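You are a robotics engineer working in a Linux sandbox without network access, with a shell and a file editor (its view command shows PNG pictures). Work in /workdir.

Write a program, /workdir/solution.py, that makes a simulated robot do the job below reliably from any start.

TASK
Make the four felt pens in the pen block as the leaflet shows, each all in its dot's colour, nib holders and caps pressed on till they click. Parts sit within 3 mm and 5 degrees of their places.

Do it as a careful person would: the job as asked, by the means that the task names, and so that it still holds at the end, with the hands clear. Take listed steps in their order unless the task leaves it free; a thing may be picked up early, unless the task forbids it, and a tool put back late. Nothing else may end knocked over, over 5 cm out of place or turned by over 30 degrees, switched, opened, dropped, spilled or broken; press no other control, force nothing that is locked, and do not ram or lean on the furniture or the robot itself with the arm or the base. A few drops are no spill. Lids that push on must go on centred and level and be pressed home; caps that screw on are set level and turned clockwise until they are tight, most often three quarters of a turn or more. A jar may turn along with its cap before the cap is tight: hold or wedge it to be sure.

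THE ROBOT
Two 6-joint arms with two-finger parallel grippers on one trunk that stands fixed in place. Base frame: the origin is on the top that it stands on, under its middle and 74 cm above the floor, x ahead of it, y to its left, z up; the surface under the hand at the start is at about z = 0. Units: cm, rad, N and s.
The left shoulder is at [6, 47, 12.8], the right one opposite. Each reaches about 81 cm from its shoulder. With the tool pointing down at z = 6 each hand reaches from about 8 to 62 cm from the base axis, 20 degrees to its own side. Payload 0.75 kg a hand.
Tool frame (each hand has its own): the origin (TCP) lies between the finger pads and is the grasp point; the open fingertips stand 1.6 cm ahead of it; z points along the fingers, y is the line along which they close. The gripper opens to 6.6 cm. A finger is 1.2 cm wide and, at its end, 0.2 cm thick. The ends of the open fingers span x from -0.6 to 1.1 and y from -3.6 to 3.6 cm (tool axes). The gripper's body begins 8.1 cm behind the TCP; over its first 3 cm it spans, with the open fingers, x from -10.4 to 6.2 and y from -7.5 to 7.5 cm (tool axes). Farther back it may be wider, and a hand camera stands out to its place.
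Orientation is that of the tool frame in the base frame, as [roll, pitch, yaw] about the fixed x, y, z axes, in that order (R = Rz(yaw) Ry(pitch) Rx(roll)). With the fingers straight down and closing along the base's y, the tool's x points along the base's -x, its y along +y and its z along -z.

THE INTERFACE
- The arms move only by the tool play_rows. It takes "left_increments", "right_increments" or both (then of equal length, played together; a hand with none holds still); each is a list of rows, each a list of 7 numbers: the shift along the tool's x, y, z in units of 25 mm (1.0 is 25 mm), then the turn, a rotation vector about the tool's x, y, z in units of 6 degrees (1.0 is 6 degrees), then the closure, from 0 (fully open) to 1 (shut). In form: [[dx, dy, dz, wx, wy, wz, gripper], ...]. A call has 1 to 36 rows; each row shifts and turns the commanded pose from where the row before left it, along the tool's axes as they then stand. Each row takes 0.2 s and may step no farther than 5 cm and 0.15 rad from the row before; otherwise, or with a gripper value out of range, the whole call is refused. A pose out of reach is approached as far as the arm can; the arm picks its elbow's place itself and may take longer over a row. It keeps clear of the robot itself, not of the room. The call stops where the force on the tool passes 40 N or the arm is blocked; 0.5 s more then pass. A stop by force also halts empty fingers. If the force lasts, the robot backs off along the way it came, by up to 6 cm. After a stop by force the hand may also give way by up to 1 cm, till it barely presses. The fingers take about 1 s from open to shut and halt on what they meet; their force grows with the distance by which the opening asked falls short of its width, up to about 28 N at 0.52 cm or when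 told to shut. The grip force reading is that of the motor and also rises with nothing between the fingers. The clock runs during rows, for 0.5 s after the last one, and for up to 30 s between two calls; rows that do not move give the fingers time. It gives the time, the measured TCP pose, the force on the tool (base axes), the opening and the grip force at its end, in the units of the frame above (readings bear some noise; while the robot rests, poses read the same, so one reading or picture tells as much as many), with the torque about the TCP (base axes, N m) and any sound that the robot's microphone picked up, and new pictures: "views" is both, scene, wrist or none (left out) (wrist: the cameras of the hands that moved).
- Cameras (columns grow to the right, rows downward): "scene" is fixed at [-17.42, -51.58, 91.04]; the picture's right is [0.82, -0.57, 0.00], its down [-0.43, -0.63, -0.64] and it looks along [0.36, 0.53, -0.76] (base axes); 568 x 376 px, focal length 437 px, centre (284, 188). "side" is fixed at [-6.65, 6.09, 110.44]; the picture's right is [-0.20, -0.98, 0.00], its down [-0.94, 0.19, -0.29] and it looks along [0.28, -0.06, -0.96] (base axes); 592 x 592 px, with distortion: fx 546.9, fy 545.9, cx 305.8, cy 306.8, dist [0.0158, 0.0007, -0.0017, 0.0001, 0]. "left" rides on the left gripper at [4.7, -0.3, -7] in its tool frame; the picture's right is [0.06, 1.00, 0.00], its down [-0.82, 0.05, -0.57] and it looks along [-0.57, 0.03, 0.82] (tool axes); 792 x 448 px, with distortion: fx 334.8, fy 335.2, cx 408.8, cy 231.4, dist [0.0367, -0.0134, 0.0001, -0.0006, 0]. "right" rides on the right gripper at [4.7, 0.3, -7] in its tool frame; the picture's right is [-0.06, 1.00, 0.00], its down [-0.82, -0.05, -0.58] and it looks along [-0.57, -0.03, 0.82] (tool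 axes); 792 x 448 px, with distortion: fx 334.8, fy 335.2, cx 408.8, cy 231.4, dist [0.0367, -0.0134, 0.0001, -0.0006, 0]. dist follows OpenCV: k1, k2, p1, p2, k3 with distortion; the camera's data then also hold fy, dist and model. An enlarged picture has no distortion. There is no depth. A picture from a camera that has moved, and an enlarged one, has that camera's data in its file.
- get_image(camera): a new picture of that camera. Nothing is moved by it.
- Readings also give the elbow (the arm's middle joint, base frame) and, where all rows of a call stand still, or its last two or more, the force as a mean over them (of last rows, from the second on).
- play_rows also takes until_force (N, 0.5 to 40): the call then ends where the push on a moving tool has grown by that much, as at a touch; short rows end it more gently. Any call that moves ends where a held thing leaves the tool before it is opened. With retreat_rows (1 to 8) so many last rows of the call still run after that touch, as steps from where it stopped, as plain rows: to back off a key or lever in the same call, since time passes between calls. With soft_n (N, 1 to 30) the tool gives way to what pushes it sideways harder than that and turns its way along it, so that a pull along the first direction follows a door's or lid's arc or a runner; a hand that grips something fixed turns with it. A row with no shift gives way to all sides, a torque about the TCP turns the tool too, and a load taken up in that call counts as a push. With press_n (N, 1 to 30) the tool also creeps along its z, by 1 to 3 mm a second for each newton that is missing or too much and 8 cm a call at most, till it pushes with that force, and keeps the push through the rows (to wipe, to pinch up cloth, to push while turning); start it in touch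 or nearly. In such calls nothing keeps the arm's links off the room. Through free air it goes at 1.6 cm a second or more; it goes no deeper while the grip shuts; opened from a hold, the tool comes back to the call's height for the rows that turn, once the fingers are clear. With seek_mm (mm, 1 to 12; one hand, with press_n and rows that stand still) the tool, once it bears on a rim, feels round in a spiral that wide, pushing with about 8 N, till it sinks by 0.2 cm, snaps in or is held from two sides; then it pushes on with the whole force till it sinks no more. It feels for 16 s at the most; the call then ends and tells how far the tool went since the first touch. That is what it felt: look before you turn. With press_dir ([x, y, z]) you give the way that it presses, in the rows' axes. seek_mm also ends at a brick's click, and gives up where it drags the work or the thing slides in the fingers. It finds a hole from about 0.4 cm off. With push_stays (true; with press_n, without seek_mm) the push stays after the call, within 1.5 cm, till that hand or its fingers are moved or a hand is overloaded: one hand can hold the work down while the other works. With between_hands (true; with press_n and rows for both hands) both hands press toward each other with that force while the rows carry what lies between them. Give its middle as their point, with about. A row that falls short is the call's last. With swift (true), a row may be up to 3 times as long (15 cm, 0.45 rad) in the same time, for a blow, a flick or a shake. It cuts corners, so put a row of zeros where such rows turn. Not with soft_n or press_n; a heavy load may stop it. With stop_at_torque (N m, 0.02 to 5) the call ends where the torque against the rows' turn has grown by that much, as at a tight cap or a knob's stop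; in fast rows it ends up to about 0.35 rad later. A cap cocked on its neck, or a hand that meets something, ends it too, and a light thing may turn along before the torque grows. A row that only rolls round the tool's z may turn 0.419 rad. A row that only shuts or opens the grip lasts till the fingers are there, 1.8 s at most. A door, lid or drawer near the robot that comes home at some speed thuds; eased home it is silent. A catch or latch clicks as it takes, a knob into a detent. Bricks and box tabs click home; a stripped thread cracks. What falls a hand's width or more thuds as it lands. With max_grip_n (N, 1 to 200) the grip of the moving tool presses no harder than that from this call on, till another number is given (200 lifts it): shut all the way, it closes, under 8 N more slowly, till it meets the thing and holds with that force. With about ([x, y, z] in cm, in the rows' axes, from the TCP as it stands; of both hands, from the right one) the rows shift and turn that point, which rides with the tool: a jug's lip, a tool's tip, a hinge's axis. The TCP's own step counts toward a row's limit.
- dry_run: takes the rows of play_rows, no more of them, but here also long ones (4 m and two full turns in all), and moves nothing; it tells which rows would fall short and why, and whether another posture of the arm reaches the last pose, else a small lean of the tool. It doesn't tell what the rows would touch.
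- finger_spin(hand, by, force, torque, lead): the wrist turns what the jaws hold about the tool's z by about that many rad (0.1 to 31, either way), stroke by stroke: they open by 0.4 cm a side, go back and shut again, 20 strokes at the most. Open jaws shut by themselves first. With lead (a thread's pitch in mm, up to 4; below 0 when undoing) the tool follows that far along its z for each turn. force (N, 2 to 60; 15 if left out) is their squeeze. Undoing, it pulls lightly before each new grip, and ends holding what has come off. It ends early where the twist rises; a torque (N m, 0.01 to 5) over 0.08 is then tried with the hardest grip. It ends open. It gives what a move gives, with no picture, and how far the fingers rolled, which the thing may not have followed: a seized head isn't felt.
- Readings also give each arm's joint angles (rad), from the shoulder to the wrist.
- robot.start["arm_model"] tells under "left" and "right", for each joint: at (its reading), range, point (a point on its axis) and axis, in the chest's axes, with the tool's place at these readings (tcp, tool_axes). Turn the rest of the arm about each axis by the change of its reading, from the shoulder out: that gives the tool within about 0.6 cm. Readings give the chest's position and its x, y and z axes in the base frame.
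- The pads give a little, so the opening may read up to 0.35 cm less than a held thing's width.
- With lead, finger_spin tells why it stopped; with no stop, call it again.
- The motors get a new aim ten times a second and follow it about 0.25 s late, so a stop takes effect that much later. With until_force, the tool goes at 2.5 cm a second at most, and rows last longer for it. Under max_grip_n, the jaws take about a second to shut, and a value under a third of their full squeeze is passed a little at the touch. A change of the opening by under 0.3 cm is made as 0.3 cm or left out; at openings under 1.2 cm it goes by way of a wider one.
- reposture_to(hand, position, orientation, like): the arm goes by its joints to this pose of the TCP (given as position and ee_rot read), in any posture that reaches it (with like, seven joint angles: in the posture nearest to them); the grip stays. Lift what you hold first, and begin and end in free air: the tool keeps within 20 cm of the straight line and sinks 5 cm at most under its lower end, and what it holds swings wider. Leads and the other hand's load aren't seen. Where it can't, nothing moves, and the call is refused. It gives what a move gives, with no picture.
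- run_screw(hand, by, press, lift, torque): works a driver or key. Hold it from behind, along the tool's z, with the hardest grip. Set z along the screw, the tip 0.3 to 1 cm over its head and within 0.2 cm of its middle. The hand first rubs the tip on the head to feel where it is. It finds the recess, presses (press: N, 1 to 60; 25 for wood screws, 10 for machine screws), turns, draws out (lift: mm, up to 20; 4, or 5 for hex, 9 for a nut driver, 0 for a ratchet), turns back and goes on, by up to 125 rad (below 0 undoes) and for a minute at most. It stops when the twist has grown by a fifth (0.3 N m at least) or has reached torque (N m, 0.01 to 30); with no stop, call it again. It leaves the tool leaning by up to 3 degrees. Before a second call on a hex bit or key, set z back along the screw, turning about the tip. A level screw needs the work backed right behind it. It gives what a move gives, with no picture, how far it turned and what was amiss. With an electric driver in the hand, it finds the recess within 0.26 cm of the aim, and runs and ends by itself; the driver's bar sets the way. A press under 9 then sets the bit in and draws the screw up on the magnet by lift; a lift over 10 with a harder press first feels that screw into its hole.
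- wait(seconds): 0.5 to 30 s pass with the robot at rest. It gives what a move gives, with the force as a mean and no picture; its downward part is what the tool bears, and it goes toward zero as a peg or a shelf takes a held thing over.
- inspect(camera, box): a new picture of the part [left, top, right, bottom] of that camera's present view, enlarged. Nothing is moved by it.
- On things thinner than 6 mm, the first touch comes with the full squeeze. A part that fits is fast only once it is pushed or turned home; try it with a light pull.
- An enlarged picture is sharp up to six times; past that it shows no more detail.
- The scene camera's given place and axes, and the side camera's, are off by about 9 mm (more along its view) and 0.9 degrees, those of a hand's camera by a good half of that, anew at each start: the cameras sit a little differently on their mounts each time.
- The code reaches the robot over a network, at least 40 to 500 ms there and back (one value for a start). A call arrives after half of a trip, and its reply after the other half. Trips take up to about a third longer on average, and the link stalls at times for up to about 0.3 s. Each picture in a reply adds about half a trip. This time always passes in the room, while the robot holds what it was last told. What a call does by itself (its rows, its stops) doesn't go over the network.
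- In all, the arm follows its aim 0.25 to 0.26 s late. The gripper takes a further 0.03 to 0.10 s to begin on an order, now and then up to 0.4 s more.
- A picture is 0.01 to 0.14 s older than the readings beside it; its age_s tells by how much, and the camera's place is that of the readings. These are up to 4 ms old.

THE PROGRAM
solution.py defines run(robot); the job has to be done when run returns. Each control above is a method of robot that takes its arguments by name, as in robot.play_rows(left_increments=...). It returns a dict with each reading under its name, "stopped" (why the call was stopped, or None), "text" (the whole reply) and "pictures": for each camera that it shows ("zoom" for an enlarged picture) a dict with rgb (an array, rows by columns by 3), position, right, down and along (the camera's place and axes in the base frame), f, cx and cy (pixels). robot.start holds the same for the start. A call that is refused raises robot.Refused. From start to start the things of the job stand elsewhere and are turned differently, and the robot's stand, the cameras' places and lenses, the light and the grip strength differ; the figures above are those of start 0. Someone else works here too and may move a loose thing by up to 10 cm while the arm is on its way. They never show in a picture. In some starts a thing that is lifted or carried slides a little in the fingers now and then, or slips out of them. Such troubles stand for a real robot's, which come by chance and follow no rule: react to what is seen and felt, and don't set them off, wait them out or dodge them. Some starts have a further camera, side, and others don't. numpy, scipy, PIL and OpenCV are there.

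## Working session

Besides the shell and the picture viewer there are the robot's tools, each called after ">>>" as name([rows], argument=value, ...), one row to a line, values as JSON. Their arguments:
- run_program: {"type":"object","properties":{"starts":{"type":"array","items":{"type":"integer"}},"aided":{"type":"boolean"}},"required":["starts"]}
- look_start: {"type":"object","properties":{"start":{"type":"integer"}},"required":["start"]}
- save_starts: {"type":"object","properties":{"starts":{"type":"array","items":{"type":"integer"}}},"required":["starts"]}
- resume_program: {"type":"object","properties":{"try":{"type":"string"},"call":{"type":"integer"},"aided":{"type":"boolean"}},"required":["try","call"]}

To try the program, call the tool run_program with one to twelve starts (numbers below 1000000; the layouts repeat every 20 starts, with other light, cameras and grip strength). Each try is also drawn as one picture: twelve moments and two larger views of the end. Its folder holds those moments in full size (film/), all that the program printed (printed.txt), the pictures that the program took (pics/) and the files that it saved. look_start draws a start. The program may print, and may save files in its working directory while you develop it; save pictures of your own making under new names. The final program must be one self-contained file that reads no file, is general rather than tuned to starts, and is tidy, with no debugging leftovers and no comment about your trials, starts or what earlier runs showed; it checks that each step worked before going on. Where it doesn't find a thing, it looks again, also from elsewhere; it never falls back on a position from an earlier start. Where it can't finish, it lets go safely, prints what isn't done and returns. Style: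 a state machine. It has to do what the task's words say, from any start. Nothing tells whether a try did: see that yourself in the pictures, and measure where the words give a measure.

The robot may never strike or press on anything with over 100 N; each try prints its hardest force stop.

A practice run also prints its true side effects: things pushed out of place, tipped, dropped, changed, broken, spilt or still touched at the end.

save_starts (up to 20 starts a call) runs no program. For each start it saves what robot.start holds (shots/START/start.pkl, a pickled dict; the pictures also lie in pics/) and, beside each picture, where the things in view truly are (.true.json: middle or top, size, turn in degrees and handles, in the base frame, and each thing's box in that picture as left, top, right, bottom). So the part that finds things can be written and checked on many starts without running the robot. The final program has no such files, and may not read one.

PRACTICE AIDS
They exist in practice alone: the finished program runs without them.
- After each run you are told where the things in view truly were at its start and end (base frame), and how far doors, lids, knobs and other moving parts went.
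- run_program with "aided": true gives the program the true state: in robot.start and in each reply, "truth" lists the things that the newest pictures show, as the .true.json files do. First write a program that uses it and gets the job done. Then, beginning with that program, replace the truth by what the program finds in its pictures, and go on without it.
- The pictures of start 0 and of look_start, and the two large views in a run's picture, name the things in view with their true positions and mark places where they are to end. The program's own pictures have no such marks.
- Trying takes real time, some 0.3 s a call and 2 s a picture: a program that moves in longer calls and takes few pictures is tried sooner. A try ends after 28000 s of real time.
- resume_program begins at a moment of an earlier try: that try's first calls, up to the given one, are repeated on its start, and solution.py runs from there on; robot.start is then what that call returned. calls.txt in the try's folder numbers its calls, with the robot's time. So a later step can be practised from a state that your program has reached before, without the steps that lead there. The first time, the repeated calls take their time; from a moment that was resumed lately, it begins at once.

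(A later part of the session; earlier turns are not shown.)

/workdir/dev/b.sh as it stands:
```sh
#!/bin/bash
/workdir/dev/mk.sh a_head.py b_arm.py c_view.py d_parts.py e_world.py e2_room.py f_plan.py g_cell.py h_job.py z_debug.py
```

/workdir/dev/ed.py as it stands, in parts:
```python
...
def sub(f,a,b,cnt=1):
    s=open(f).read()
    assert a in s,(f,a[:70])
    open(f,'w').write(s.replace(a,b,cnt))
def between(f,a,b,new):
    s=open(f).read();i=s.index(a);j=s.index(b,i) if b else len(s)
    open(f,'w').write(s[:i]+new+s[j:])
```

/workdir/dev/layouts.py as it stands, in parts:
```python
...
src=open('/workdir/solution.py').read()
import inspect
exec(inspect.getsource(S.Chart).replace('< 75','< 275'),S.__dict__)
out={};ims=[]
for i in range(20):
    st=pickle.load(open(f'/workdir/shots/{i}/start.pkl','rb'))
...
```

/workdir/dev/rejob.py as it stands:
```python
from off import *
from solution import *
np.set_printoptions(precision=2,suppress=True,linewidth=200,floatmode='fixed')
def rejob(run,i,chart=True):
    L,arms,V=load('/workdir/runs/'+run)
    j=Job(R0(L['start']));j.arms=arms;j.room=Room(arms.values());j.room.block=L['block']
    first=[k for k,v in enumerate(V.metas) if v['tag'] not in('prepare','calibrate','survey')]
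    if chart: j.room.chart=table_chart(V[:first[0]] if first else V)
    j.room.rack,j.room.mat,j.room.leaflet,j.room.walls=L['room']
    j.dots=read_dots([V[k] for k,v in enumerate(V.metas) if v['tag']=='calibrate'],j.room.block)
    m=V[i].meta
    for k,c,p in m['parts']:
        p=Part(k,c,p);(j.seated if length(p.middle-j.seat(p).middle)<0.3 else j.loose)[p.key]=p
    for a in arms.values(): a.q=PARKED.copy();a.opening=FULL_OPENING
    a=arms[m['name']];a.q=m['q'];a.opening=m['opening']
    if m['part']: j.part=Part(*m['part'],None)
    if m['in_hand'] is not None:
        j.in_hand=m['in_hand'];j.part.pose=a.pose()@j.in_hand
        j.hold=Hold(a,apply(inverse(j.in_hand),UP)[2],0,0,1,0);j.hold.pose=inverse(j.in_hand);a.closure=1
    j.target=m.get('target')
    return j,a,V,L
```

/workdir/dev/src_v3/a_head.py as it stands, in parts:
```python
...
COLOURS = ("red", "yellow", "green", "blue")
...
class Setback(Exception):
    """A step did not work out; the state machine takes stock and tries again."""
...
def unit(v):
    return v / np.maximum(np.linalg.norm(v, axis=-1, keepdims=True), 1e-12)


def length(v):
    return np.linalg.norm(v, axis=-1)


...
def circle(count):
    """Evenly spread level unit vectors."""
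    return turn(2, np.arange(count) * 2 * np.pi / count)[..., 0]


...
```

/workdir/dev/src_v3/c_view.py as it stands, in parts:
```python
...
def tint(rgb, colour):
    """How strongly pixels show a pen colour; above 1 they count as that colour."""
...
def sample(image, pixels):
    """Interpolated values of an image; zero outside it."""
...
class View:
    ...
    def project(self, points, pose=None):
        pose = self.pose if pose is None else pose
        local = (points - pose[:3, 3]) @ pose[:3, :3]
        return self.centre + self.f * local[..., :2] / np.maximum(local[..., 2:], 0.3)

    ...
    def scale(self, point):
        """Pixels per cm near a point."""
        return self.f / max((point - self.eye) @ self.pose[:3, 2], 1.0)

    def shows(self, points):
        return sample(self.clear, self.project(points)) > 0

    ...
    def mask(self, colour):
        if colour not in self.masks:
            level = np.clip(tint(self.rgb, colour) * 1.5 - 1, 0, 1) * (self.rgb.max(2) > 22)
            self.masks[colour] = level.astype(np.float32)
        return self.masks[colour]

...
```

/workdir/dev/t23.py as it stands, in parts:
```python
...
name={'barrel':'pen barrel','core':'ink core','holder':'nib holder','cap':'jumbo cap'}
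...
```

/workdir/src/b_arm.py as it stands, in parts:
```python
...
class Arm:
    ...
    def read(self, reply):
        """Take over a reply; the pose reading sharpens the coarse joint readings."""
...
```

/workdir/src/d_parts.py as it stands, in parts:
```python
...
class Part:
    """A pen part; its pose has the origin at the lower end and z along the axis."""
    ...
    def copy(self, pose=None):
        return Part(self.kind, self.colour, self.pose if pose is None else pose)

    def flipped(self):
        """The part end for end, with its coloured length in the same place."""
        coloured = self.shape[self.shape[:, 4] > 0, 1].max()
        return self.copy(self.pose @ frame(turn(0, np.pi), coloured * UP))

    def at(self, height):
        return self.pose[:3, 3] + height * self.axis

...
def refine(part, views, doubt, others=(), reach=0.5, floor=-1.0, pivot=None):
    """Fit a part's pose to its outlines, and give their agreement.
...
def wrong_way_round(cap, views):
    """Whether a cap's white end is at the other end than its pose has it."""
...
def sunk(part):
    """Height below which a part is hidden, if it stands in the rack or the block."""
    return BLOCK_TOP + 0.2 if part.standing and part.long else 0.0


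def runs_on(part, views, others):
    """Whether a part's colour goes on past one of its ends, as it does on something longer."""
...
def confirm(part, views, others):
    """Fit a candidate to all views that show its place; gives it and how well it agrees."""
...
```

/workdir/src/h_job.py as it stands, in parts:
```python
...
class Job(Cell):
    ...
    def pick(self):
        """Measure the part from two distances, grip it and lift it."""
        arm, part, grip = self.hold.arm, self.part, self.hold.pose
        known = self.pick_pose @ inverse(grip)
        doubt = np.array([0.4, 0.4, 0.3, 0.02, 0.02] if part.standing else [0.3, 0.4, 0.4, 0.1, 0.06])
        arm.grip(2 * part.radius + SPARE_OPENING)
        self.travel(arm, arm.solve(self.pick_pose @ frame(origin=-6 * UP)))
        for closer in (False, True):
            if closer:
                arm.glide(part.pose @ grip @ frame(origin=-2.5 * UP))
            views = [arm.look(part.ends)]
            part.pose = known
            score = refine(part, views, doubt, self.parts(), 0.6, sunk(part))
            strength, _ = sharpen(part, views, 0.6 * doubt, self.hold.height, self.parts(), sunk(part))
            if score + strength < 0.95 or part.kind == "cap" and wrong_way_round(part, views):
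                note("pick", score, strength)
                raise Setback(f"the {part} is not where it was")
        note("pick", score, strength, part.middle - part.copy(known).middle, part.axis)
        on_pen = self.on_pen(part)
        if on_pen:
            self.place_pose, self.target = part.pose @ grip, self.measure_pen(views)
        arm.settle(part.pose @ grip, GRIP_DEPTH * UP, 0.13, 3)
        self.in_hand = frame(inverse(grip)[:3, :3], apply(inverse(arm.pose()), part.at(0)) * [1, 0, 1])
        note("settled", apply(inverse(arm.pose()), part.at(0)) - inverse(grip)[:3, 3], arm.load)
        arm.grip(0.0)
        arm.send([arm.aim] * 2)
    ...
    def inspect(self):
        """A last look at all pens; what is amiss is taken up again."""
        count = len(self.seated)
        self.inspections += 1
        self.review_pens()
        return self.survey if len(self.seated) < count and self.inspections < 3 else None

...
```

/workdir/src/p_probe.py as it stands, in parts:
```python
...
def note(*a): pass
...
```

```bash
cd /workdir/dev; cat > t38.py <<'EOF'
from rejob import *
def vote(cap, views):
    v = w = 0.0
    for view in views:
        facing = unit(view.eye - cap.middle) @ cap.axis
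        spot = cap.at(3.85 if facing > 0 else 0)
        pixel = view.project(spot)
        white = sample(view.rgb, pixel).min() * (1 - sample(view.mask(cap.colour), pixel)) > 25
        weight = view.shows(spot) * max(abs(facing) - 0.2, 0) * view.scale(spot)**2
        v += weight * (1 if white != (facing > 0) else -1);w+=weight
    return v/max(w,1e-9)
for run in sys.argv[1:]:
    j,a,V,L=rejob(run,40,False)
    n=[i for i,v in enumerate(V.metas) if v['tag'] not in ('prepare','calibrate','survey')][0]
    done=set();out=[]
    for i,m in enumerate(V.metas):
        if m['tag']=='pick' and m['part'][0]=='cap' and m['part'] not in done:
            parts=[Part(*p) for p in m['parts']];p=[p for p in parts if p.key==m['part']]
            if not p or p[0].standing: continue
            p=p[0];done.add(m['part'])
            sv=[v for v in V[:n] if v.shows(p.middle) and length(p.middle-v.eye)<60]
            r=[]
            for q in (p.copy(),p.flipped()):
                refine(q,sv,(0.6,0.5,0.5,0.25,0.1),parts,0.6,0)
                r+=['%5.2f'%vote(q,sv),'W' if wrong_way_round(q,sv) else '-']
            r.append('|')
            for k in (i,i+1):
                if V.metas[k]['tag']!='pick': continue
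                for q in (p.copy(),p.flipped()):
                    refine(q,[V[k]],np.array([0.3, 0.4, 0.4, 0.1, 0.06]),parts,0.6,0)
                    r+=['%5.2f'%vote(q,[V[k]]),'W' if wrong_way_round(q,[V[k]]) else '-']
                r.append('(%.2f)'%(unit(V[k].eye-p.middle)@p.axis))
            print(run,i,m['part'][1][0],len(sv),*r,flush=True)
EOF
python3 t38.py $(ls ../runs | grep -E '^01[567]')
```

```text
015_start20 106 r 11 -1.00 -  1.00 W | -1.00 -  1.00 W (0.91) -1.00 -  1.00 W (0.95)
015_start20 112 y 6 -0.47 -  0.46 W | -1.00 -  1.00 W (0.90) -1.00 -  1.00 W (0.91)
015_start20 124 b 10 -1.00 -  1.00 W | -1.00 -  1.00 W (0.71) -1.00 -  1.00 W (0.76)
015_start21 113 g 10 -0.37 -  0.35 W | -1.00 -  1.00 W (0.92) -1.00 -  1.00 W (0.94)
015_start21 119 r 12 -1.00 -  1.00 W | -1.00 -  1.00 W (0.91) -1.00 -  1.00 W (0.94)
015_start21 125 b 4 -1.00 -  1.00 W | -1.00 -  1.00 W (0.54) -1.00 -  1.00 W (0.59)
015_start22 257 b 17 -1.00 -  0.88 W | -1.00 -  1.00 W (0.71) -1.00 -  1.00 W (0.80)
015_start22 263 r 6 -1.00 -  1.00 W | -1.00 -  1.00 W (0.35) -1.00 -  1.00 - (0.34)
015_start23 102 r 16 -1.00 -  1.00 W | -1.00 -  1.00 W (0.83) -1.00 -  1.00 W (0.84)
015_start23 114 g 9 -1.00 -  1.00 W | -1.00 -  1.00 W (0.68) -1.00 -  1.00 W (0.72)
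015_start23 120 b 5 -1.00 -  1.00 W | -1.00 -  1.00 W (0.95) -1.00 -  1.00 W (0.99)
016_start24 112 r 7 -1.00 -  1.00 W | -1.00 -  1.00 W (0.94) -1.00 -  1.00 W (0.97)
016_start24 171 b 17 -1.00 -  1.00 W | -1.00 -  1.00 W (0.66) -1.00 -  1.00 W (0.80)
016_start25 118 r 12 -1.00 -  1.00 W | -1.00 -  1.00 W (0.87) -1.00 -  1.00 W (0.93)
016_start25 136 b 12 -1.00 -  1.00 W | -1.00 -  1.00 W (0.65) -1.00 -  1.00 W (0.76)
016_start26 248 y 10  0.52 - -0.55 W | -1.00 -  1.00 W (0.96) -1.00 -  1.00 W (0.98)
016_start26 355 g 12 -1.00 -  1.00 W | -1.00 -  1.00 W (0.89) -1.00 -  1.00 W (0.97)
016_start26 361 b 9 -0.11 -  0.22 W | -1.00 -  1.00 W (0.96) -1.00 -  1.00 W (0.99)
016_start27 101 r 5 -1.00 -  1.00 W | -1.00 -  1.00 W (0.90) -1.00 -  1.00 W (0.92)
016_start27 156 b 12 -1.00 -  0.70 W | -1.00 -  1.00 W (0.70) -1.00 -  1.00 W (0.80)
016_start28 293 r 17 -1.00 -  1.00 W | -1.00 -  1.00 W (0.98) -1.00 -  1.00 W (0.99)
016_start28 318 g 7 -1.00 -  1.00 W | -1.00 -  1.00 W (0.97) -1.00 -  1.00 W (0.99)
016_start28 352 b 16 -1.00 -  1.00 W | -1.00 -  1.00 W (0.97) -1.00 -  1.00 W (0.99)
016_start29 105 r 2  0.00 -  0.00 W | -1.00 -  1.00 W (0.95) -1.00 -  1.00 W (0.97)
016_start29 160 b 18 -1.00 -  1.00 W | -1.00 -  1.00 - (0.47) -1.00 -  1.00 W (0.59)
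017_start30 101 y 7 -1.00 -  1.00 W | -1.00 -  1.00 W (0.96) -1.00 -  1.00 W (0.98)
017_start30 113 b 4 -1.00 -  0.84 W | -1.00 -  1.00 W (0.47) -1.00 -  1.00 W (0.40)
017_start32 103 r 14 -1.00 -  1.00 W | -1.00 -  1.00 W (0.72) -1.00 -  1.00 W (0.78)
017_start32 109 y 5 -1.00 -  1.00 W | -1.00 -  1.00 W (0.75) -1.00 -  1.00 W (0.85)
017_start32 121 b 11 -1.00 -  1.00 W | -1.00 -  1.00 W (0.91) -1.00 -  1.00 W (0.96)
017_start33 117 r 15 -0.84 -  1.00 W | -1.00 -  1.00 W (-0.74) -1.00 -  1.00 W (-0.82)
017_start33 126 b 11 -1.00 -  1.00 W |  0.00 -  0.00 W (-0.20)  0.00 -  0.00 W (-0.11)
017_start34 101 r 11 -1.00 -  1.00 W | -1.00 -  1.00 W (0.96)  1.00 - -1.00 W (0.98)
017_start34 113 g 10 -1.00 -  1.00 W | -1.00 -  1.00 W (0.90) -1.00 -  1.00 W (0.94)
017_start34 119 b 9 -0.63 -  0.38 W | -1.00 -  1.00 W (0.90) -1.00 -  1.00 W (0.95)
017_start35 119 y 7 -1.00 -  1.00 W | -1.00 -  1.00 W (0.87) -1.00 -  1.00 - (0.91)
017_start35 125 g 10 -1.00 -  1.00 W | -1.00 -  1.00 W (0.95) -1.00 -  1.00 W (0.98)
017_start35 131 b 4 -1.00 -  1.00 W | -1.00 -  1.00 W (0.50) -1.00 -  1.00 W (0.47)
017_start35 137 r 6 -1.00 -  1.00 W |  0.00 -  0.00 W (-0.05)  0.00 -  0.00 W (0.02)
017_start36 125 r 12 -1.00 -  1.00 W | -1.00 -  1.00 W (0.82) -1.00 -  1.00 W (0.88)
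017_start36 137 y 9 -0.68 -  1.00 W | -1.00 -  1.00 W (0.81)
017_start36 155 b 2 -1.00 W -1.00 - |  1.00 W -1.00 - (0.81)
```

```bash
cd /workdir/dev; cat > t39.py <<'EOF'
from rejob import *
tiles=[]
for spec in sys.argv[1:]:
    run,i,mode=spec.split(':');i=int(i)
    j,a,V,L=rejob(run,40,False);m=V.metas[i]
    n=[k for k,v in enumerate(V.metas) if v['tag'] not in ('prepare','calibrate','survey')][0]
    parts=[Part(*p) for p in m['parts']];p=[p for p in parts if p.key==m['part']][0]
    sv=[v for v in V[:n] if v.shows(p.middle) and length(p.middle-v.eye)<60] if mode=='s' else [V[i],V[i+1]]
    refine(p,sv,(0.3,0.4,0.4,0.1,0.06),parts,0.6,0)
    for v in sv:
        c=v.project(p.middle);h=3.2*v.scale(p.middle);s=110/h
        M=np.array([[s,0,110-s*c[0]],[0,s,110-s*c[1]]]);t=cv2.warpAffine(v.raw,M,(220,220),flags=cv2.INTER_CUBIC)
        f=unit(v.eye-p.middle)@p.axis
        px=v.project(p.at(3.85 if f>0 else 0))
        cv2.circle(t,tuple(np.int32(M@np.r_[px,1])),2,(255,0,255),-1)
        cv2.putText(t,'%.2f %s m%.1f'%(f,sample(v.rgb,px).astype(int),sample(v.mask(p.colour),px)),(2,12),0,.4,(255,255,255));tiles.append(t)
while len(tiles)%7: tiles.append(0*tiles[0])
cv2.imwrite('/tmp/p.png',np.vstack([np.hstack(tiles[k:k+7]) for k in range(0,len(tiles),7)]))
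EOF
python3 t39.py 017_start34:101:p 016_start26:248:s 017_start36:155:s 016_start26:361:s 015_start21:113:s
```

```text
(no output)
```

View /tmp/p.png

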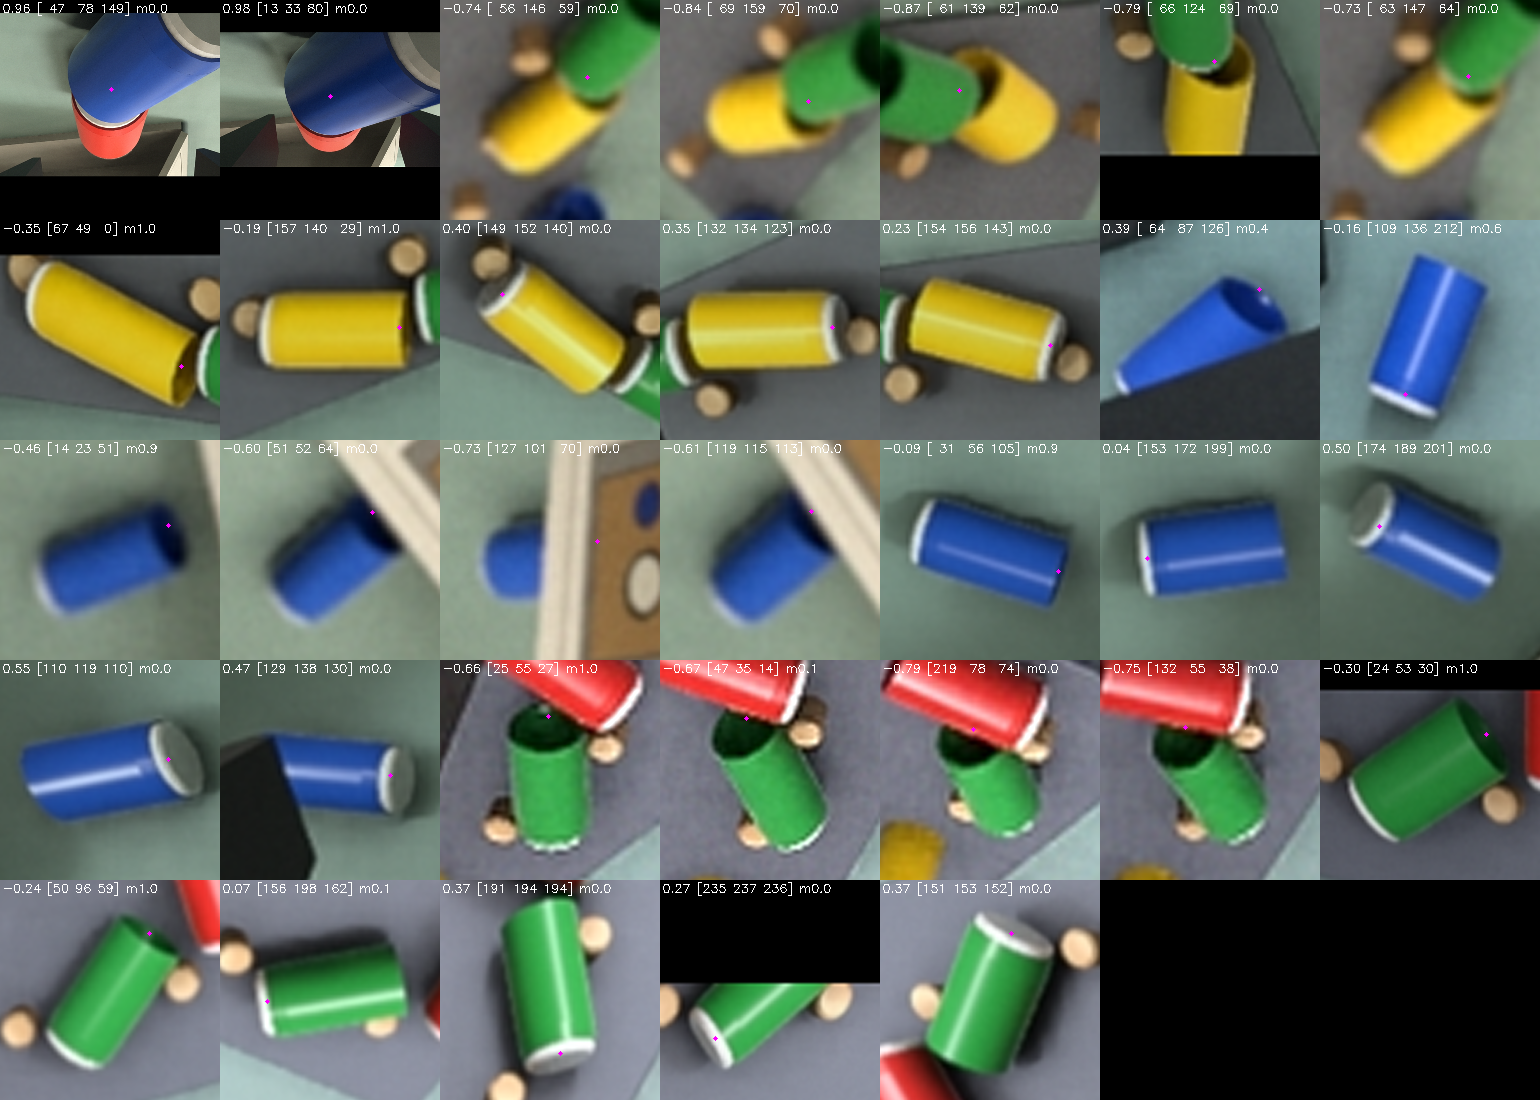

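```bash
cd /workdir/dev; python3 - <<'EOF'
from ed import *
between('d_parts.py','def wrong_way_round','def sunk(part)','''def wrong_way_round(cap, views):
    """Whether a cap's white end is at the other end than its pose has it.

    A view from one end shows the lid or the hollow; a view from the side shows the lid's rim.
    """
    def paleness(view, spot):
        rgb = sample(view.rgb, view.project(spot))
        return rgb.min() * all(tint(rgb, colour) < 0.7 for colour in COLOURS)

    vote = 0.0
    for view in views:
        toward = unit(view.eye - cap.middle)
        facing, weight = toward @ cap.axis, view.scale(cap.middle) ** 2
        end = cap.at(3.85 if facing > 0 else 0)
        hollow = sample(view.mask(cap.colour), view.project(end)) > 0.5
        lid = paleness(view, end) > 50
        vote += (weight * view.shows(end) * np.sign(facing) * max(abs(facing) - 0.2, 0)
                 * (int(hollow) - int(lid)))
        rims = np.array([cap.at(-0.17), cap.at(3.95)]) + 0.7 * unit(toward - facing * cap.axis)
        if abs(facing) < 0.5 and view.shows(rims).all():
            vote += 0.3 * weight * np.tanh((paleness(view, rims[0]) - paleness(view, rims[1])) / 60)
    return vote > 0


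''')
EOF
./b.sh; cat ed.py; python3 - <<'EOF'
s=open('/workdir/dev/t38.py').read()
a=s.index('def vote');b=s.index('for run in')
s=s[:a]+'''import inspect
src=inspect.getsource(S.wrong_way_round).replace('return vote > 0','return vote/sum(v.scale(cap.middle)**2 for v in views)').replace('wrong_way_round','vote')
exec(src)
'''+s[b:]
open('/workdir/dev/t38.py','w').write(s)
EOF
python3 t38.py $(ls ../runs | grep -E '^01[567]')
```

```text
2081 ../solution.py
import os;os.chdir('/workdir/src')
def sub(f,a,b,cnt=1):
    s=open(f).read()
    assert a in s,(f,a[:70])
    open(f,'w').write(s.replace(a,b,cnt))
def between(f,a,b,new):
    s=open(f).read();i=s.index(a);j=s.index(b,i) if b else len(s)
    open(f,'w').write(s[:i]+new+s[j:])
015_start20 106 r 11 -0.27 -  0.18 W | -0.70 -  0.70 W (0.91) -0.74 -  0.74 W (0.95)
015_start20 112 y 6 -0.28 -  0.28 W | -0.71 -  0.69 W (0.90) -0.72 -  0.71 W (0.91)
015_start20 124 b 10 -0.40 -  0.40 W | -0.53 -  0.51 W (0.71) -0.57 -  0.56 W (0.76)
015_start21 113 g 10 -0.22 -  0.22 W | -0.71 -  0.69 W (0.92) -0.74 -  0.74 W (0.94)
015_start21 119 r 12 -0.13 -  0.12 W | -0.72 -  0.72 W (0.91) -0.74 -  0.74 W (0.94)
015_start21 125 b 4 -0.25 -  0.23 W | -0.37 -  0.40 W (0.54) -0.41 -  0.39 W (0.59)
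015_start22 257 b 17 -0.30 -  0.20 W | -0.49 -  0.49 W (0.71) -0.58 -  0.58 W (0.80)
015_start22 263 r 6 -0.27 -  0.20 W | -0.51 -  0.46 W (0.35) -0.14 -  0.16 W (0.34)
015_start23 102 r 16 -0.27 -  0.26 W | -0.65 -  0.62 W (0.83) -0.66 -  0.65 W (0.84)
015_start23 114 g 9 -0.13 -  0.13 W | -0.50 -  0.47 W (0.68) -0.54 -  0.50 W (0.72)
015_start23 120 b 5 -0.40 -  0.44 W | -0.73 -  0.72 W (0.95) -0.80 -  0.80 W (0.99)
016_start24 112 r 7 -0.29 -  0.27 W | -0.73 -  0.73 W (0.94) -0.76 -  0.76 W (0.97)
016_start24 171 b 17 -0.35 -  0.31 W | -0.44 -  0.44 W (0.66) -0.60 -  0.61 W (0.80)
016_start25 118 r 12 -0.51 -  0.43 W | -0.65 -  0.65 W (0.87) -0.71 -  0.71 W (0.93)
016_start25 136 b 12 -0.25 -  0.15 W | -0.45 -  0.44 W (0.65) -0.56 -  0.55 W (0.76)
016_start26 248 y 10 -0.26 -  0.25 W | -0.76 -  0.76 W (0.96)  0.00 -  0.78 W (0.98)
016_start26 355 g 12 -0.49 -  0.49 W | -0.66 -  0.66 W (0.89) -0.74 -  0.74 W (0.97)
016_start26 361 b 9 -0.17 -  0.14 W | -0.74 -  0.72 W (0.96) -0.78 -  0.77 W (0.99)
016_start27 101 r 5 -0.23 -  0.22 W | -0.71 -  0.71 W (0.90) -0.74 -  0.73 W (0.92)
016_start27 156 b 12 -0.28 -  0.24 W | -0.52 -  0.48 W (0.70) -0.60 -  0.56 W (0.80)
016_start28 293 r 17 -0.36 -  0.33 W | -0.77 -  0.77 W (0.98) -0.79 -  0.79 W (0.99)
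016_start28 318 g 7 -0.39 -  0.38 W | -0.76 -  0.76 W (0.97) -0.80 -  0.80 W (0.99)
016_start28 352 b 16 -0.31 -  0.29 W | -0.76 -  0.76 W (0.97) -0.78 -  0.78 W (0.99)
016_start29 105 r 2 -0.30 -  0.29 W | -0.74 -  0.74 W (0.95) -0.77 -  0.77 W (0.97)
016_start29 160 b 18 -0.33 -  0.29 W | -0.59 -  0.40 W (0.47) -0.39 -  0.38 W (0.59)
017_start30 101 y 7 -0.42 -  0.41 W | -0.76 -  0.76 W (0.96) -0.78 -  0.78 W (0.98)
017_start30 113 b 4 -0.25 -  0.20 W | -0.32 -  0.32 W (0.47) -0.56 -  0.58 W (0.40)
017_start32 103 r 14 -0.30 -  0.30 W | -0.55 -  0.53 W (0.72) -0.60 -  0.59 W (0.78)
017_start32 109 y 5 -0.36 -  0.35 W | -0.53 -  0.54 W (0.75) -0.63 -  0.64 W (0.85)
017_start32 121 b 11 -0.35 -  0.33 W | -0.70 -  0.68 W (0.91) -0.79 -  0.79 W (0.96)
017_start33 117 r 15 -0.36 -  0.31 W | -0.54 -  0.55 W (-0.74) -0.62 -  0.62 W (-0.82)
017_start33 126 b 11 -0.51 -  0.49 W | -0.28 -  0.28 W (-0.20) -0.28 -  0.27 W (-0.11)
017_start34 101 r 11 -0.26 -  0.30 W |  0.00 -  0.00 - (0.96)  0.00 -  0.00 - (0.98)
017_start34 113 g 10 -0.28 -  0.22 W | -0.70 -  0.70 W (0.90) -0.74 -  0.73 W (0.94)
017_start34 119 b 9 -0.31 -  0.24 W | -0.69 -  0.67 W (0.90) -0.74 -  0.72 W (0.95)
017_start35 119 y 7 -0.35 -  0.34 W | -0.68 -  0.69 W (0.87) -0.71 -  0.77 W (0.91)
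017_start35 125 g 10 -0.50 -  0.48 W | -0.73 -  0.73 W (0.95) -0.79 -  0.79 W (0.98)
017_start35 131 b 4 -0.31 -  0.31 W | -0.33 -  0.36 W (0.50) -0.30 -  0.34 W (0.47)
017_start35 137 r 6 -0.38 -  0.34 W | -0.30 -  0.30 W (-0.05) -0.30 -  0.30 W (0.02)
017_start36 125 r 12 -0.21 -  0.18 W | -0.63 -  0.62 W (0.82) -0.68 -  0.68 W (0.88)
017_start36 137 y 9 -0.30 -  0.30 W | -0.61 -  0.61 W (0.81)
017_start36 155 b 2  0.02 W -0.24 - |  0.67 W -0.67 - (0.81)
```

```bash
cd /workdir/dev; cp ../solution.py /tmp/sol_before.py; python3 - <<'EOF'
from ed import *
between('d_parts.py','def confirm(part','','''def confirm(part, views, others):
    """Fit a candidate to all views that show its place; gives it and how well it agrees.

    A lying part is taken to rest on its floor, unless it fits clearly better off it.
    """
    views = [view for view in views
             if view.shows(part.middle) and length(part.middle - view.eye) < 60]
    doubt = (0.5, 0.5, 0.5, 0.02, 0.02) if part.standing else (0.12, 0.5, 0.5, 0.25, 0.04)
    score = refine(part, views, doubt, others, 0.6, sunk(part))
    if part.kind == "cap" and wrong_way_round(part, views):
        part = part.flipped()
        score = refine(part, views, doubt, others)
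    if not part.standing and 0.15 < score < 0.85:
        raised = part.copy()
        raised_score = refine(raised, views, (0.6, 0.5, 0.5, 0.25, 0.1), others, 0.6)
        if raised_score > score + 0.08:
            part, score = raised, raised_score
    return part, score * (len(views) > 1 and (part.long or not runs_on(part, views, others)))


''')
EOF
./b.sh; python3 - <<'EOF'
s=open('/workdir/dev/t23.py').read()
s=s.replace("    for i,m in enumerate(V.metas):","    print('    err',[(p.colour[0]+p.kind[0],*np.round(p.middle-T[p.colour+' '+name[p.kind]]['centre'],1).tolist()) for p in J.loose.values() if not p.long and np.abs(p.middle-T[p.colour+' '+name[p.kind]]['centre']).max()>0.45])\n    for i,m in enumerate(V.metas):")
open('/workdir/dev/t23.py','w').write(s)
EOF
R=$(ls ../runs | grep -E '^01[567]'); (python3 t23.py $(echo $R | cut -d' ' -f1-8) > /tmp/a.txt 2>&1 &  python3 t23.py $(echo $R | cut -d' ' -f9-16) > /tmp/b.txt 2>&1; wait); cat /tmp/a.txt /tmp/b.txt
```

```text
2091 ../solution.py
015_start20 missing [] wrong [] lowest right 0.69 highest wrong [('0.52', 'blue holder'), ('0.51', 'red cap')] doubtful []
    err []
015_start21 missing [] wrong [] lowest right 0.67 highest wrong [('0.60', 'yellow core'), ('0.54', 'green holder')] doubtful []
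    err [('rh', 0.5, -0.1, 0.0)]
015_start22 missing [('barrel', 'blue')] wrong [] lowest right 0.72 highest wrong [('0.55', 'red holder'), ('0.54', 'blue cap')] doubtful [('blue barrel', True), ('blue barrel', True), ('blue barrel', False), ('blue barrel', False)]
    err []
015_start23 missing [] wrong [] lowest right 0.72 highest wrong [('0.53', 'red holder'), ('0.52', 'blue core')] doubtful []
    err []
016_start24 missing [] wrong [] lowest right 0.66 highest wrong [('0.47', 'blue holder'), ('0.47', 'blue holder')] doubtful []
    err []
016_start25 missing [] wrong [] lowest right 0.72 highest wrong [('0.54', 'green holder'), ('0.50', 'yellow cap')] doubtful []
    err []
016_start26 missing [] wrong [] lowest right 0.65 highest wrong [('0.51', 'yellow cap'), ('0.48', 'blue holder')] doubtful []
016_start28 missing [] wrong [] lowest right 0.64 highest wrong [('0.69', 'red holder'), ('0.48', 'green cap')] doubtful []
    err [('rh', 1.0, 0.3, -0.1), ('yh', 0.8, 0.4, 0.2), ('gh', 0.9, 0.4, -0.0), ('gc', 0.9, 0.5, 0.0), ('rc', 0.5, 0.6, -0.0), ('yc', 0.8, 0.5, 0.2), ('bc', 0.5, 0.5, -0.0), ('bh', 0.6, 0.6, -0.0)]
016_start29 missing [('holder', 'blue')] wrong [] lowest right 0.74 highest wrong [('0.51', 'blue holder'), ('0.50', 'blue holder')] doubtful [('blue holder', False), ('blue holder', False)]
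    err [('bc', 0.0, -0.1, 0.5)]
017_start30 missing [] wrong [] lowest right 0.70 highest wrong [('0.57', 'yellow core'), ('0.56', 'yellow holder')] doubtful []
    err [('rc', -0.5, 0.1, 0.0), ('rh', -0.5, 0.2, 0.0)]
017_start32 missing [] wrong [] lowest right 0.65 highest wrong [('0.50', 'red holder'), ('0.48', 'red cap')] doubtful []
    err [('rh', 0.5, -0.2, 0.0), ('rc', 0.5, -0.2, 0.1), ('bc', 0.5, -0.2, 0.2), ('yc', 0.6, -0.2, 0.2), ('bh', 0.6, -0.2, -0.1), ('gc', 0.5, -0.2, 0.1)]
017_start33 missing [] wrong [] lowest right 0.74 highest wrong [('0.55', 'red holder'), ('0.53', 'yellow cap')] doubtful []
    err [('yh', 0.5, -0.1, 0.0), ('yc', 0.5, -0.1, 0.1), ('bh', 0.5, -0.1, -0.1)]
017_start34 missing [] wrong [] lowest right 0.61 highest wrong [('0.53', 'blue core'), ('0.49', 'yellow core')] doubtful []
    err [('rc', 0.5, 0.5, 0.0), ('bc', 0.5, 0.5, 0.0), ('rh', 0.6, 0.3, 0.0), ('gh', 0.5, 0.3, 0.0), ('bh', 0.7, 0.2, 0.1), ('yc', 0.5, 0.4, 0.2)]
017_start35 missing [('cap', 'blue')] wrong [] lowest right 0.60 highest wrong [('0.59', 'yellow core'), ('0.52', 'green holder')] doubtful [('blue cap', True), ('blue cap', True), ('blue cap', False)]
    err []
017_start36 missing [] wrong [] lowest right 0.74 highest wrong [('0.54', 'yellow core'), ('0.53', 'yellow cap')] doubtful []
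    err []
   FLIP? 155 blue cap [-0.36  0.93 -0.09] [ 0.33 -0.94 -0.01]
   FLIP? 190 blue cap [-0.32  0.95  0.06] [ 0.33 -0.94 -0.01]
```

```bash
cd /workdir/dev; python3 - <<'EOF'
from ed import *
sub('h_job.py','''            if score + strength < 0.95 or part.kind == "cap" and wrong_way_round(part, views):
                note("pick", score, strength)
                raise Setback(f"the {part} is not where it was")
''','''            if part.kind == "cap" and score > 0.3 and wrong_way_round(part, views):
                note("FLIP", score, strength)
                self.loose[part.key] = part.copy(known).flipped()
                self.detours[part.key] += 1
                return self.choose
            if score + strength < 0.95:
                note("pick", score, strength)
                raise Setback(f"the {part} is not where it was")
''')
sub('h_job.py','[0.4, 0.4, 0.3, 0.02, 0.02] if part.standing','[0.4, 0.4, 0.2, 0.02, 0.02] if part.standing')
EOF
cat t24.py; python3 t24.py barrel 017; python3 t24.py core 017;  python3 t24.py barrel 016; python3 t24.py core 016
```

```text
import sys,re,glob
kind=sys.argv[1]
for d in sorted(sum([glob.glob('/workdir/runs/%s_*'%b) for b in sys.argv[2:]],[])):
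    L=open(d+'/notes.txt').read().splitlines();cur=None
    def out():
        if cur and kind in cur[0]: print(d[-7:],' '.join(cur))
    for l in L:
        w=l.split();f=[float(x) for x in re.findall(r'-?\d+\.\d+',l)]
        if '==' in l and w[2]=='pick':
            out();cur=[w[3][0]+w[4]+':'+w[7][0]+w[9]+('^' if w[11]!='0' else '')+' h'+w[13]]
        if not cur: continue
        if w[1]=='pen': cur.append('pen(z%.2f)'%f[3])
        if w[1]=='poke' and len(cur)<8: cur.append('P%.2f/%.0f'%(f[6]+(0 if f[0]<9.5 else 0),f[7]) if f[0]<9.5 or kind=='cap' else 'c%.2f'%f[6])
        if w[1]=='seat' and kind in('holder','cap'): cur.append('seat %.2f/%.0f'%(f[2],f[3]))
        if w[1]=='press': last='F%s %.2f/%.0f %s'%(w[2],f[2],f[3],w[-1]); cur.append(last) if w[-1]!='0' else None
        if w[1]=='check': cur.append('chk z%.2f'%f[3])
    out()
start30 bbarrel:l15 h7.0 P-0.51/1 chk z-0.03
start30 gbarrel:l0 h7.0 P-0.72/3 chk z-0.12
start30 ybarrel:l0 h7.0 P-0.65/2 chk z-0.11
start30 rbarrel:l0 h7.0 P-0.86/3 chk z-0.12
start32 bbarrel:l35 h7.0 P-1.06/4 chk z-0.09
start32 gbarrel:l25 h7.0 P-0.62/2 chk z-0.06
start32 ybarrel:l15 h7.0 P-0.62/1 chk z-0.10
start32 rbarrel:l15 h7.0 P-0.62/2 chk z-0.02
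start33 bbarrel:l15 h7.0 P-0.57/-2 chk z-0.06
start33 gbarrel:l0 h7.0 P-0.47/2 chk z-0.10
start33 ybarrel:l0 h7.0 P-0.77/1 chk z-0.05
start33 rbarrel:l0 h7.0 P-0.64/2 chk z-0.04
start34 bbarrel:l15 h7.0 P-0.64/1 chk z-0.11
start34 gbarrel:l15 h7.0 P-0.80/2 chk z-0.15
start34 ybarrel:l0 h7.0 P-0.62/2 chk z-0.08
start34 rbarrel:l0 h7.0 P-0.76/2 chk z-0.13
start35 bbarrel:l15 h7.0 P-0.21/11 P-0.84/1 chk z-0.11
start35 gbarrel:l0 h7.0 P-0.80/2 chk z-0.15
start35 ybarrel:l0 h7.0 P-0.73/2 chk z-0.14
start35 rbarrel:l0 h7.0 P-0.76/2 chk z-0.09
start36 bbarrel:l15 h7.0 P-0.15/11 P-0.66/2 chk z-0.10
start36 gbarrel:l0 h7.0 P-0.62/2 chk z-0.18
start36 ybarrel:l0 h7.0 P-0.65/2 chk z-0.10
start36 rbarrel:l0 h7.0 P-0.85/2 chk z-0.15
start30 bcore:l25 h8.0 pen(z-0.03) P-0.78/2 chk z0.11
start30 gcore:l15 h8.9 pen(z-0.00) P-0.83/2 chk z-0.03
start30 ycore:l0 h8.9 pen(z-0.03) P-0.80/2 chk z-0.01
start30 rcore:l0 h8.9 pen(z-0.04) P-0.82/1 chk z0.01
start32 bcore:r65^ h8.9 pen(z-0.00) pen(z-0.01) P-0.76/2 chk z-0.05
start32 gcore:l55^ h8.0 pen(z-0.05) P-0.67/2 chk z0.02
start32 ycore:l25 h8.9 pen(z-0.02) P-0.81/3 chk z0.15
start32 rcore:l15 h8.9 pen(z-0.01) P-0.76/2 chk z0.01
start33 bcore:l25 h8.9 pen(z-0.01) P-0.57/2 chk z0.06
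start33 gcore:l15 h8.9 pen(z-0.01) P-0.83/1 chk z-0.02
start33 ycore:l0 h8.9 pen(z-0.02) P-0.78/2 chk z-0.06
start33 rcore:l0 h8.9 pen(z-0.02) P-0.79/1 chk z0.01
start34 bcore:l25 h8.0 pen(z-0.02) P-0.81/1 chk z0.13
start34 gcore:l15 h8.9 pen(z-0.02) P-0.81/2 chk z-0.01
start34 ycore:l15 h8.9 pen(z0.00) P-0.91/1 chk z0.02
start34 rcore:l0 h8.9 pen(z-0.02) P-0.77/2 chk z-0.07
start35 bcore:l15 h8.9 pen(z-0.03) P0.04/4 P-0.18/12 P0.04/5 P-0.13/12 P-0.04/12 P0.00/11 chk z0.07
start35 gcore:l15 h8.9 pen(z-0.03) P-0.94/2 chk z0.08
start35 ycore:l0 h8.9 pen(z-0.03) P-0.79/1 chk z0.06
start35 rcore:l0 h8.9 pen(z-0.04) P-0.79/1 chk z0.13
start36 bcore:l15 h8.9 pen(z-0.03) P-0.89/2 chk z0.06
start36 gcore:l15 h8.9 pen(z-0.03) P-0.66/2 chk z0.07
start36 ycore:l0 h8.9 pen(z-0.02) P-0.64/2 chk z-0.01
start36 rcore:l0 h8.9 pen(z-0.02) P-0.81/2 chk z-0.06
start24 bbarrel:l15 h7.0 P-0.78/2 chk z0.15
start24 gbarrel:l0 h7.0 P-0.69/2 chk z-0.19
start24 ybarrel:l0 h7.0 P-0.84/2 chk z-0.15
start24 rbarrel:l0 h7.0 P-0.89/2 chk z-0.52
start25 bbarrel:l45 h5.0
start25 bbarrel:l55^ h7.0 P-0.90/2 chk z-0.04
start25 gbarrel:l35 h7.0 P-0.94/-0 chk z-0.15
start25 ybarrel:l25 h7.0 P-0.86/2 chk z-0.06
start25 rbarrel:l15 h7.0 P-0.57/2 chk z-0.09
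start26 bbarrel:l15 h7.0 P-0.30/1 P-0.26/1 P-0.32/2 P-0.08/3 P-0.09/4 P-0.63/3 chk z-0.09
start26 gbarrel:l0 h7.0 P-0.84/1 chk z-0.07
start26 ybarrel:l0 h7.0 P-0.80/2 chk z-0.23
start26 rbarrel:l0 h7.0 P-0.83/1 chk z-0.10
start27 bbarrel:l15 h7.0 P-0.54/2 chk z-0.13
start27 gbarrel:l0 h7.0 P-0.59/2 chk z-0.13
start27 ybarrel:l0 h7.0 P-0.88/2 chk z-0.07
start27 rbarrel:l0 h7.0 P-0.76/3 chk z-0.11
start28 bbarrel:l15 h7.0 P-0.70/2 chk z-0.19
start28 gbarrel:l0 h7.0 P-0.74/2 chk z-0.19
start28 ybarrel:l0 h7.0 P-0.77/2 chk z-0.18
start28 rbarrel:l0 h7.0 P-0.86/1 chk z-0.13
start29 bbarrel:l15 h7.0 P-0.68/2 chk z-0.06
start29 gbarrel:l0 h7.0 P-1.04/1 chk z-0.12
start29 ybarrel:l0 h7.0 P-0.78/2 chk z-0.18
start29 rbarrel:l0 h7.0 P-0.76/1 chk z-0.06
start24 bcore:l15 h8.9 pen(z-0.24) P-0.38/2 P-0.59/2 chk z0.15
start24 gcore:l15 h8.9 pen(z-0.08) P-0.88/2 chk z0.07
start24 ycore:l0 h8.9 pen(z-0.24) P-0.65/1 chk z0.10
start24 rcore:l0 h8.9 pen(z-0.20) P-0.83/2 chk z0.15
start25 bcore:r55^ h8.9 pen(z-0.18) P-0.83/1 chk z0.10
start25 gcore:l55^ h8.0 pen(z-0.14) P-0.74/1 chk z0.14
start25 ycore:l25 h8.9 pen(z-0.12) P-0.72/2 chk z0.14
start25 rcore:l15 h8.9 pen(z-0.19) P-0.86/3 chk z0.16
start26 bcore:l25 h8.9 pen(z0.06) P-0.13/7 P-0.11/8 P-0.09/5 P-0.12/5 P-0.14/12 P-0.11/4 chk z-0.02
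start26 gcore:l15 h8.9 pen(z-0.10) P-0.66/2 chk z0.11
start26 ycore:l0 h8.9 pen(z-0.05) P-0.76/3 chk z0.02
start26 rcore:l0 h8.9 pen(z-0.24) P-0.83/2 chk z0.13
start27 bcore:l15 h8.9 pen(z-0.14) P-0.82/2 chk z0.15
start27 gcore:l15 h8.9 pen(z-0.20) P-0.97/2 chk z0.17
start27 ycore:l0 h8.9 pen(z-0.28) P-0.93/3 chk z0.13
start27 rcore:l0 h8.9 pen(z-0.19) P-0.75/2 chk z0.12
start28 bcore:l15 h8.9 pen(z-0.01) P-0.76/2 chk z-0.00
start28 gcore:l15 h8.9 pen(z-0.21) P-0.73/2 chk z0.19
start28 ycore:l0 h8.9 pen(z-0.05) P-0.84/2 chk z0.09
start28 rcore:l0 h8.9 pen(z-0.23) P-0.93/3 chk z0.18
start29 bcore:l15 h8.9 pen(z-0.15) P-0.76/2 chk z0.20
start29 gcore:l15 h8.9 pen(z-0.09) P-0.65/1 chk z0.12
start29 ycore:l0 h8.9 pen(z0.02) P-0.84/3 chk z-0.10
start29 rcore:l0 h8.9 pen(z-0.05) P-0.66/2 chk z0.05
```

```bash
cd /workdir/dev; ./b.sh; grep -n -A52 "pick blue core" ../runs/017_start35/notes.txt | cut -c1-150 | head -64; grep -A14 "pick blue barrel" ../runs/017_start35/notes.txt ../runs/017_start36/notes.txt -h| cut -c1-150; cat t25.py
```

```text
2096 ../solution.py
55:v53 == pick blue core cpu 39 left lean 15 roll 0 h 8.9
56-v55 pick 1.00 0.80 [-0.05 -0.03 -0.09] [0.01 0.00 1.00]
57-v55 settled [-0.03 -0.05  0.04] 2.00
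58-v55 lookouts [-1.85 -0.77  0.00] 0.90 [1.41 1.41 0.00] 0.89
59-v56 held 0.77 1 [-0.09 -0.01  0.07 -0.00  0.01]
60-v57 held 0.76 1 [ 0.00  0.01  0.00  0.00 -0.00]
61-v57 pen 0.80 [-0.06  0.05 -0.03] [-0.00  0.01  1.00]
62-v58 held 0.74 1 [-0.03  0.00  0.00  0.00  0.00]
63-v58 poke 8.90 [-0.17  0.19  0.10] [ 0.04 -0.06  0.04] 4.10
64-v58 poke 8.90 [-0.17  0.19  0.10] [ 0.28 -0.61 -0.18] 12.10
65-v59 held 0.69 4 [-1.07  0.01  0.14  0.00  0.12]
66-v59 poke 8.90 [ 0.03 -0.03  0.33] [ 0.09 -0.22  0.04] 5.30
67-v59 poke 8.90 [ 0.03 -0.03  0.33] [ 0.25 -0.66 -0.13] 11.80
68-v60 held 0.72 4 [-0.89 -0.05  0.09 -0.01  0.10]
69-v60 poke 8.90 [ 0.16 -0.04  0.47] [ 0.52 -0.42 -0.04] 11.60
70-v61 held 0.74 1 [-0.36  0.10  0.01  0.01  0.05]
71-v61 poke 8.90 [0.10 0.18 0.45] [ 0.35 -0.29  0.00] 11.20
72-v62 held 0.78 1 [-0.31  0.01 -0.00  0.00  0.04]
73-v62 poke 8.90 [-0.24  0.20  0.21] [ 0.06 -0.27  0.01] 10.50
74-v63 held 0.78 1 [-0.26 -0.03  0.02 -0.00  0.03]
75-v63 poke 8.90 [-0.20  0.00  0.27] [ 0.01 -0.39  0.00] 9.10
76-v64 held 0.78 1 [-0.32 -0.03  0.00 -0.00  0.04]
77-v64 poke 8.90 [-0.10 -0.17  0.41] [ 0.08 -0.70  0.01] 11.70
78-v65 held 0.79 1 [-0.18 -0.01  0.01 -0.00  0.02]
79-v65 poke 8.90 [ 0.08 -0.12  0.33] [ 0.26 -0.42  0.02] 8.70
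80-v66 held 0.80 1 [-0.17  0.01 -0.01  0.00  0.02]
81-v66 poke 8.90 [0.28 0.02 0.36] [ 0.50 -0.41  0.01] 9.00
82-v67 held 0.81 1 [-0.20  0.02  0.02  0.00  0.03]
83-v67 poke 8.90 [0.24 0.18 0.40] [ 0.52 -0.20  0.03] 9.90
84-v68 held 0.81 1 [-0.13 -0.02  0.00 -0.00  0.02]
85-v68 poke 8.90 [0.01 0.36 0.40] [ 0.32 -0.10  0.03] 10.10
86-v69 held 0.80 1 [-0.17  0.01  0.00  0.00  0.02]
87-v69 poke 8.90 [-0.21  0.25  0.36] [-0.06 -0.12  0.05] 7.10
88-v70 held 0.80 1 [-0.04  0.01  0.01  0.00  0.00]
89-v70 poke 8.90 [-0.28  0.06  0.38] [-0.07 -0.36  0.07] 8.90
90-v71 held 0.81 1 [-0.07 -0.00 -0.00 -0.00  0.01]
91-v71 poke 8.90 [-0.28 -0.20  0.40] [-0.08 -0.64  0.05] 8.70
92-v72 held 0.81 1 [-0.12  0.00 -0.00  0.00  0.02]
93-v72 poke 8.90 [ 0.01 -0.32  0.36] [ 0.01 -0.31 -0.77] 2.10
94-v72 seat 1.56 [ 0.10 -0.09 -0.01] 2.80
95-v73 check 0.97 [0.04 0.12 0.07] [-0.01  0.01  1.00]
96-v73 ways [1.3]
97-v73 == pick green core cpu 48 left lean 15 roll 0 h 8.9
98-v75 pick 1.00 0.79 [-0.23 -0.06 -0.04] [-0.01 -0.02  1.00]
99-v75 settled [-0.02 -0.06  0.00] 0.70
100-v75 lookouts [-1.85 -0.77  0.00] 0.90 [1.41 1.41 0.00] 0.89
101-v76 held 0.76 1 [ 0.18  0.08 -0.02  0.01 -0.01]
102-v77 held 0.75 1 [-0.01 -0.01  0.01 -0.00  0.00]
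103-v77 pen 0.60 [-0.00  0.08 -0.03] [-0.00  0.01  1.00]
104-v78 held 0.74 1 [-0.06 -0.01  0.03 -0.00  0.00]
105-v78 poke 8.90 [-0.02  0.09  0.42] [-0.10  0.03 -0.94] 1.70
106-v78 seat 1.25 [-0.06  0.04 -0.19] 2.00
107-v79 check 1.00 [-0.05  0.05  0.08] [-0.00 -0.00  1.00]
v28 == pick blue barrel cpu 26 left lean 15 roll 0 h 7.0
v30 pick 0.65 0.77 [-0.03  0.01  0.12] [ 0.00 -0.01  1.00]
v30 settled [-0.01 -0.02 -0.05] 3.10
v30 lookouts [2.00 0.00 0.00] 0.92 [-3.00  0.00  0.00] 0.88
v31 held 0.74 1 [ 0.08 -0.01  0.01 -0.00 -0.01]
v32 held 0.75 1 [ 0.02 -0.00 -0.00 -0.00 -0.00]
v32 hole 3 [-0.00 -0.01  0.06]
v33 held 0.70 1 [-0.00  0.00 -0.04  0.00  0.00]
v33 poke 3.00 [0.05 0.04 0.46] [ 0.06 -0.51 -0.21] 11.30
v34 held 0.69 4 [-0.55  0.05  0.06  0.01  0.08]
v34 poke 3.00 [-0.02  0.06  0.36] [-0.01 -0.16 -0.84] 0.90
v34 seat 0.00 [-0.05 -0.08 -0.05] 4.40
v35 check 1.00 [-0.04  0.01 -0.11] [0.00 0.00 1.00]
v35 ways [1.1]
v35 == pick green barrel cpu 31 left lean 0 roll 0 h 7.0
--
v25 == pick blue barrel cpu 22 left lean 15 roll 0 h 7.0
v27 pick 0.72 0.75 [-0.07 -0.00  0.14] [-0.00 -0.01  1.00]
v27 settled [-0.08 -0.01  0.08] 1.50
v27 lookouts [-1.41 -1.41  0.00] 0.89 [2.77 1.15 0.00] 0.84
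v28 held 0.69 1 [-0.00 -0.04  0.07 -0.01 -0.01]
v29 held 0.70 1 [ 0.00  0.00 -0.02 -0.00  0.00]
v29 hole 4 [ 0.02 -0.00  0.04]
v30 held 0.68 1 [-0.03 -0.01 -0.00  0.00  0.00]
v30 poke 3.00 [0.02 0.06 0.29] [ 0.15 -0.39 -0.15] 10.80
v31 held 0.66 4 [-0.52  0.10  0.01  0.01  0.08]
v31 poke 3.00 [0.02 0.04 0.35] [ 0.04 -0.07 -0.66] 2.10
v31 seat 0.00 [ 0.04 -0.08  0.17] 2.80
v32 check 0.89 [-0.02  0.01 -0.10] [-0.00  0.00  1.00]
v32 ways [1.1]
v32 == pick green barrel cpu 27 left lean 0 roll 0 h 7.0
# held overlay: run, views: in_hand before (cyan) and after (magenta)
from rejob import *
L,arms,V=load('/workdir/runs/'+sys.argv[1])
ims=[]
for i in eval(sys.argv[2]):
    v=V[i]
    for m,col in ((v.meta,(0,160,255)),(V[i+1].meta,(255,0,255))):
        im=v.raw.copy()
        if m['in_hand'] is None: ims.append(im);continue
        p=Part(*m['part'],v.tool@m['in_hand']);pts,n=p.visible_lines(v.eye,[],0.12)
        for x,y in v.project(pts): cv2.circle(im,(int(round(x)),int(round(y))),1,col,-1)
        c=v.project(p.middle).astype(int);s=int(v.scale(p.middle)*2.6)
        im=cv2.resize(cv2.getRectSubPix(im,(2*s,2*s),tuple(map(float,c))),(450,450),interpolation=cv2.INTER_CUBIC)
        cv2.putText(im,str(i),(3,24),0,0.9,col,2);ims.append(im)
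mont(ims,'/tmp/ov.png',4,0.8)
```

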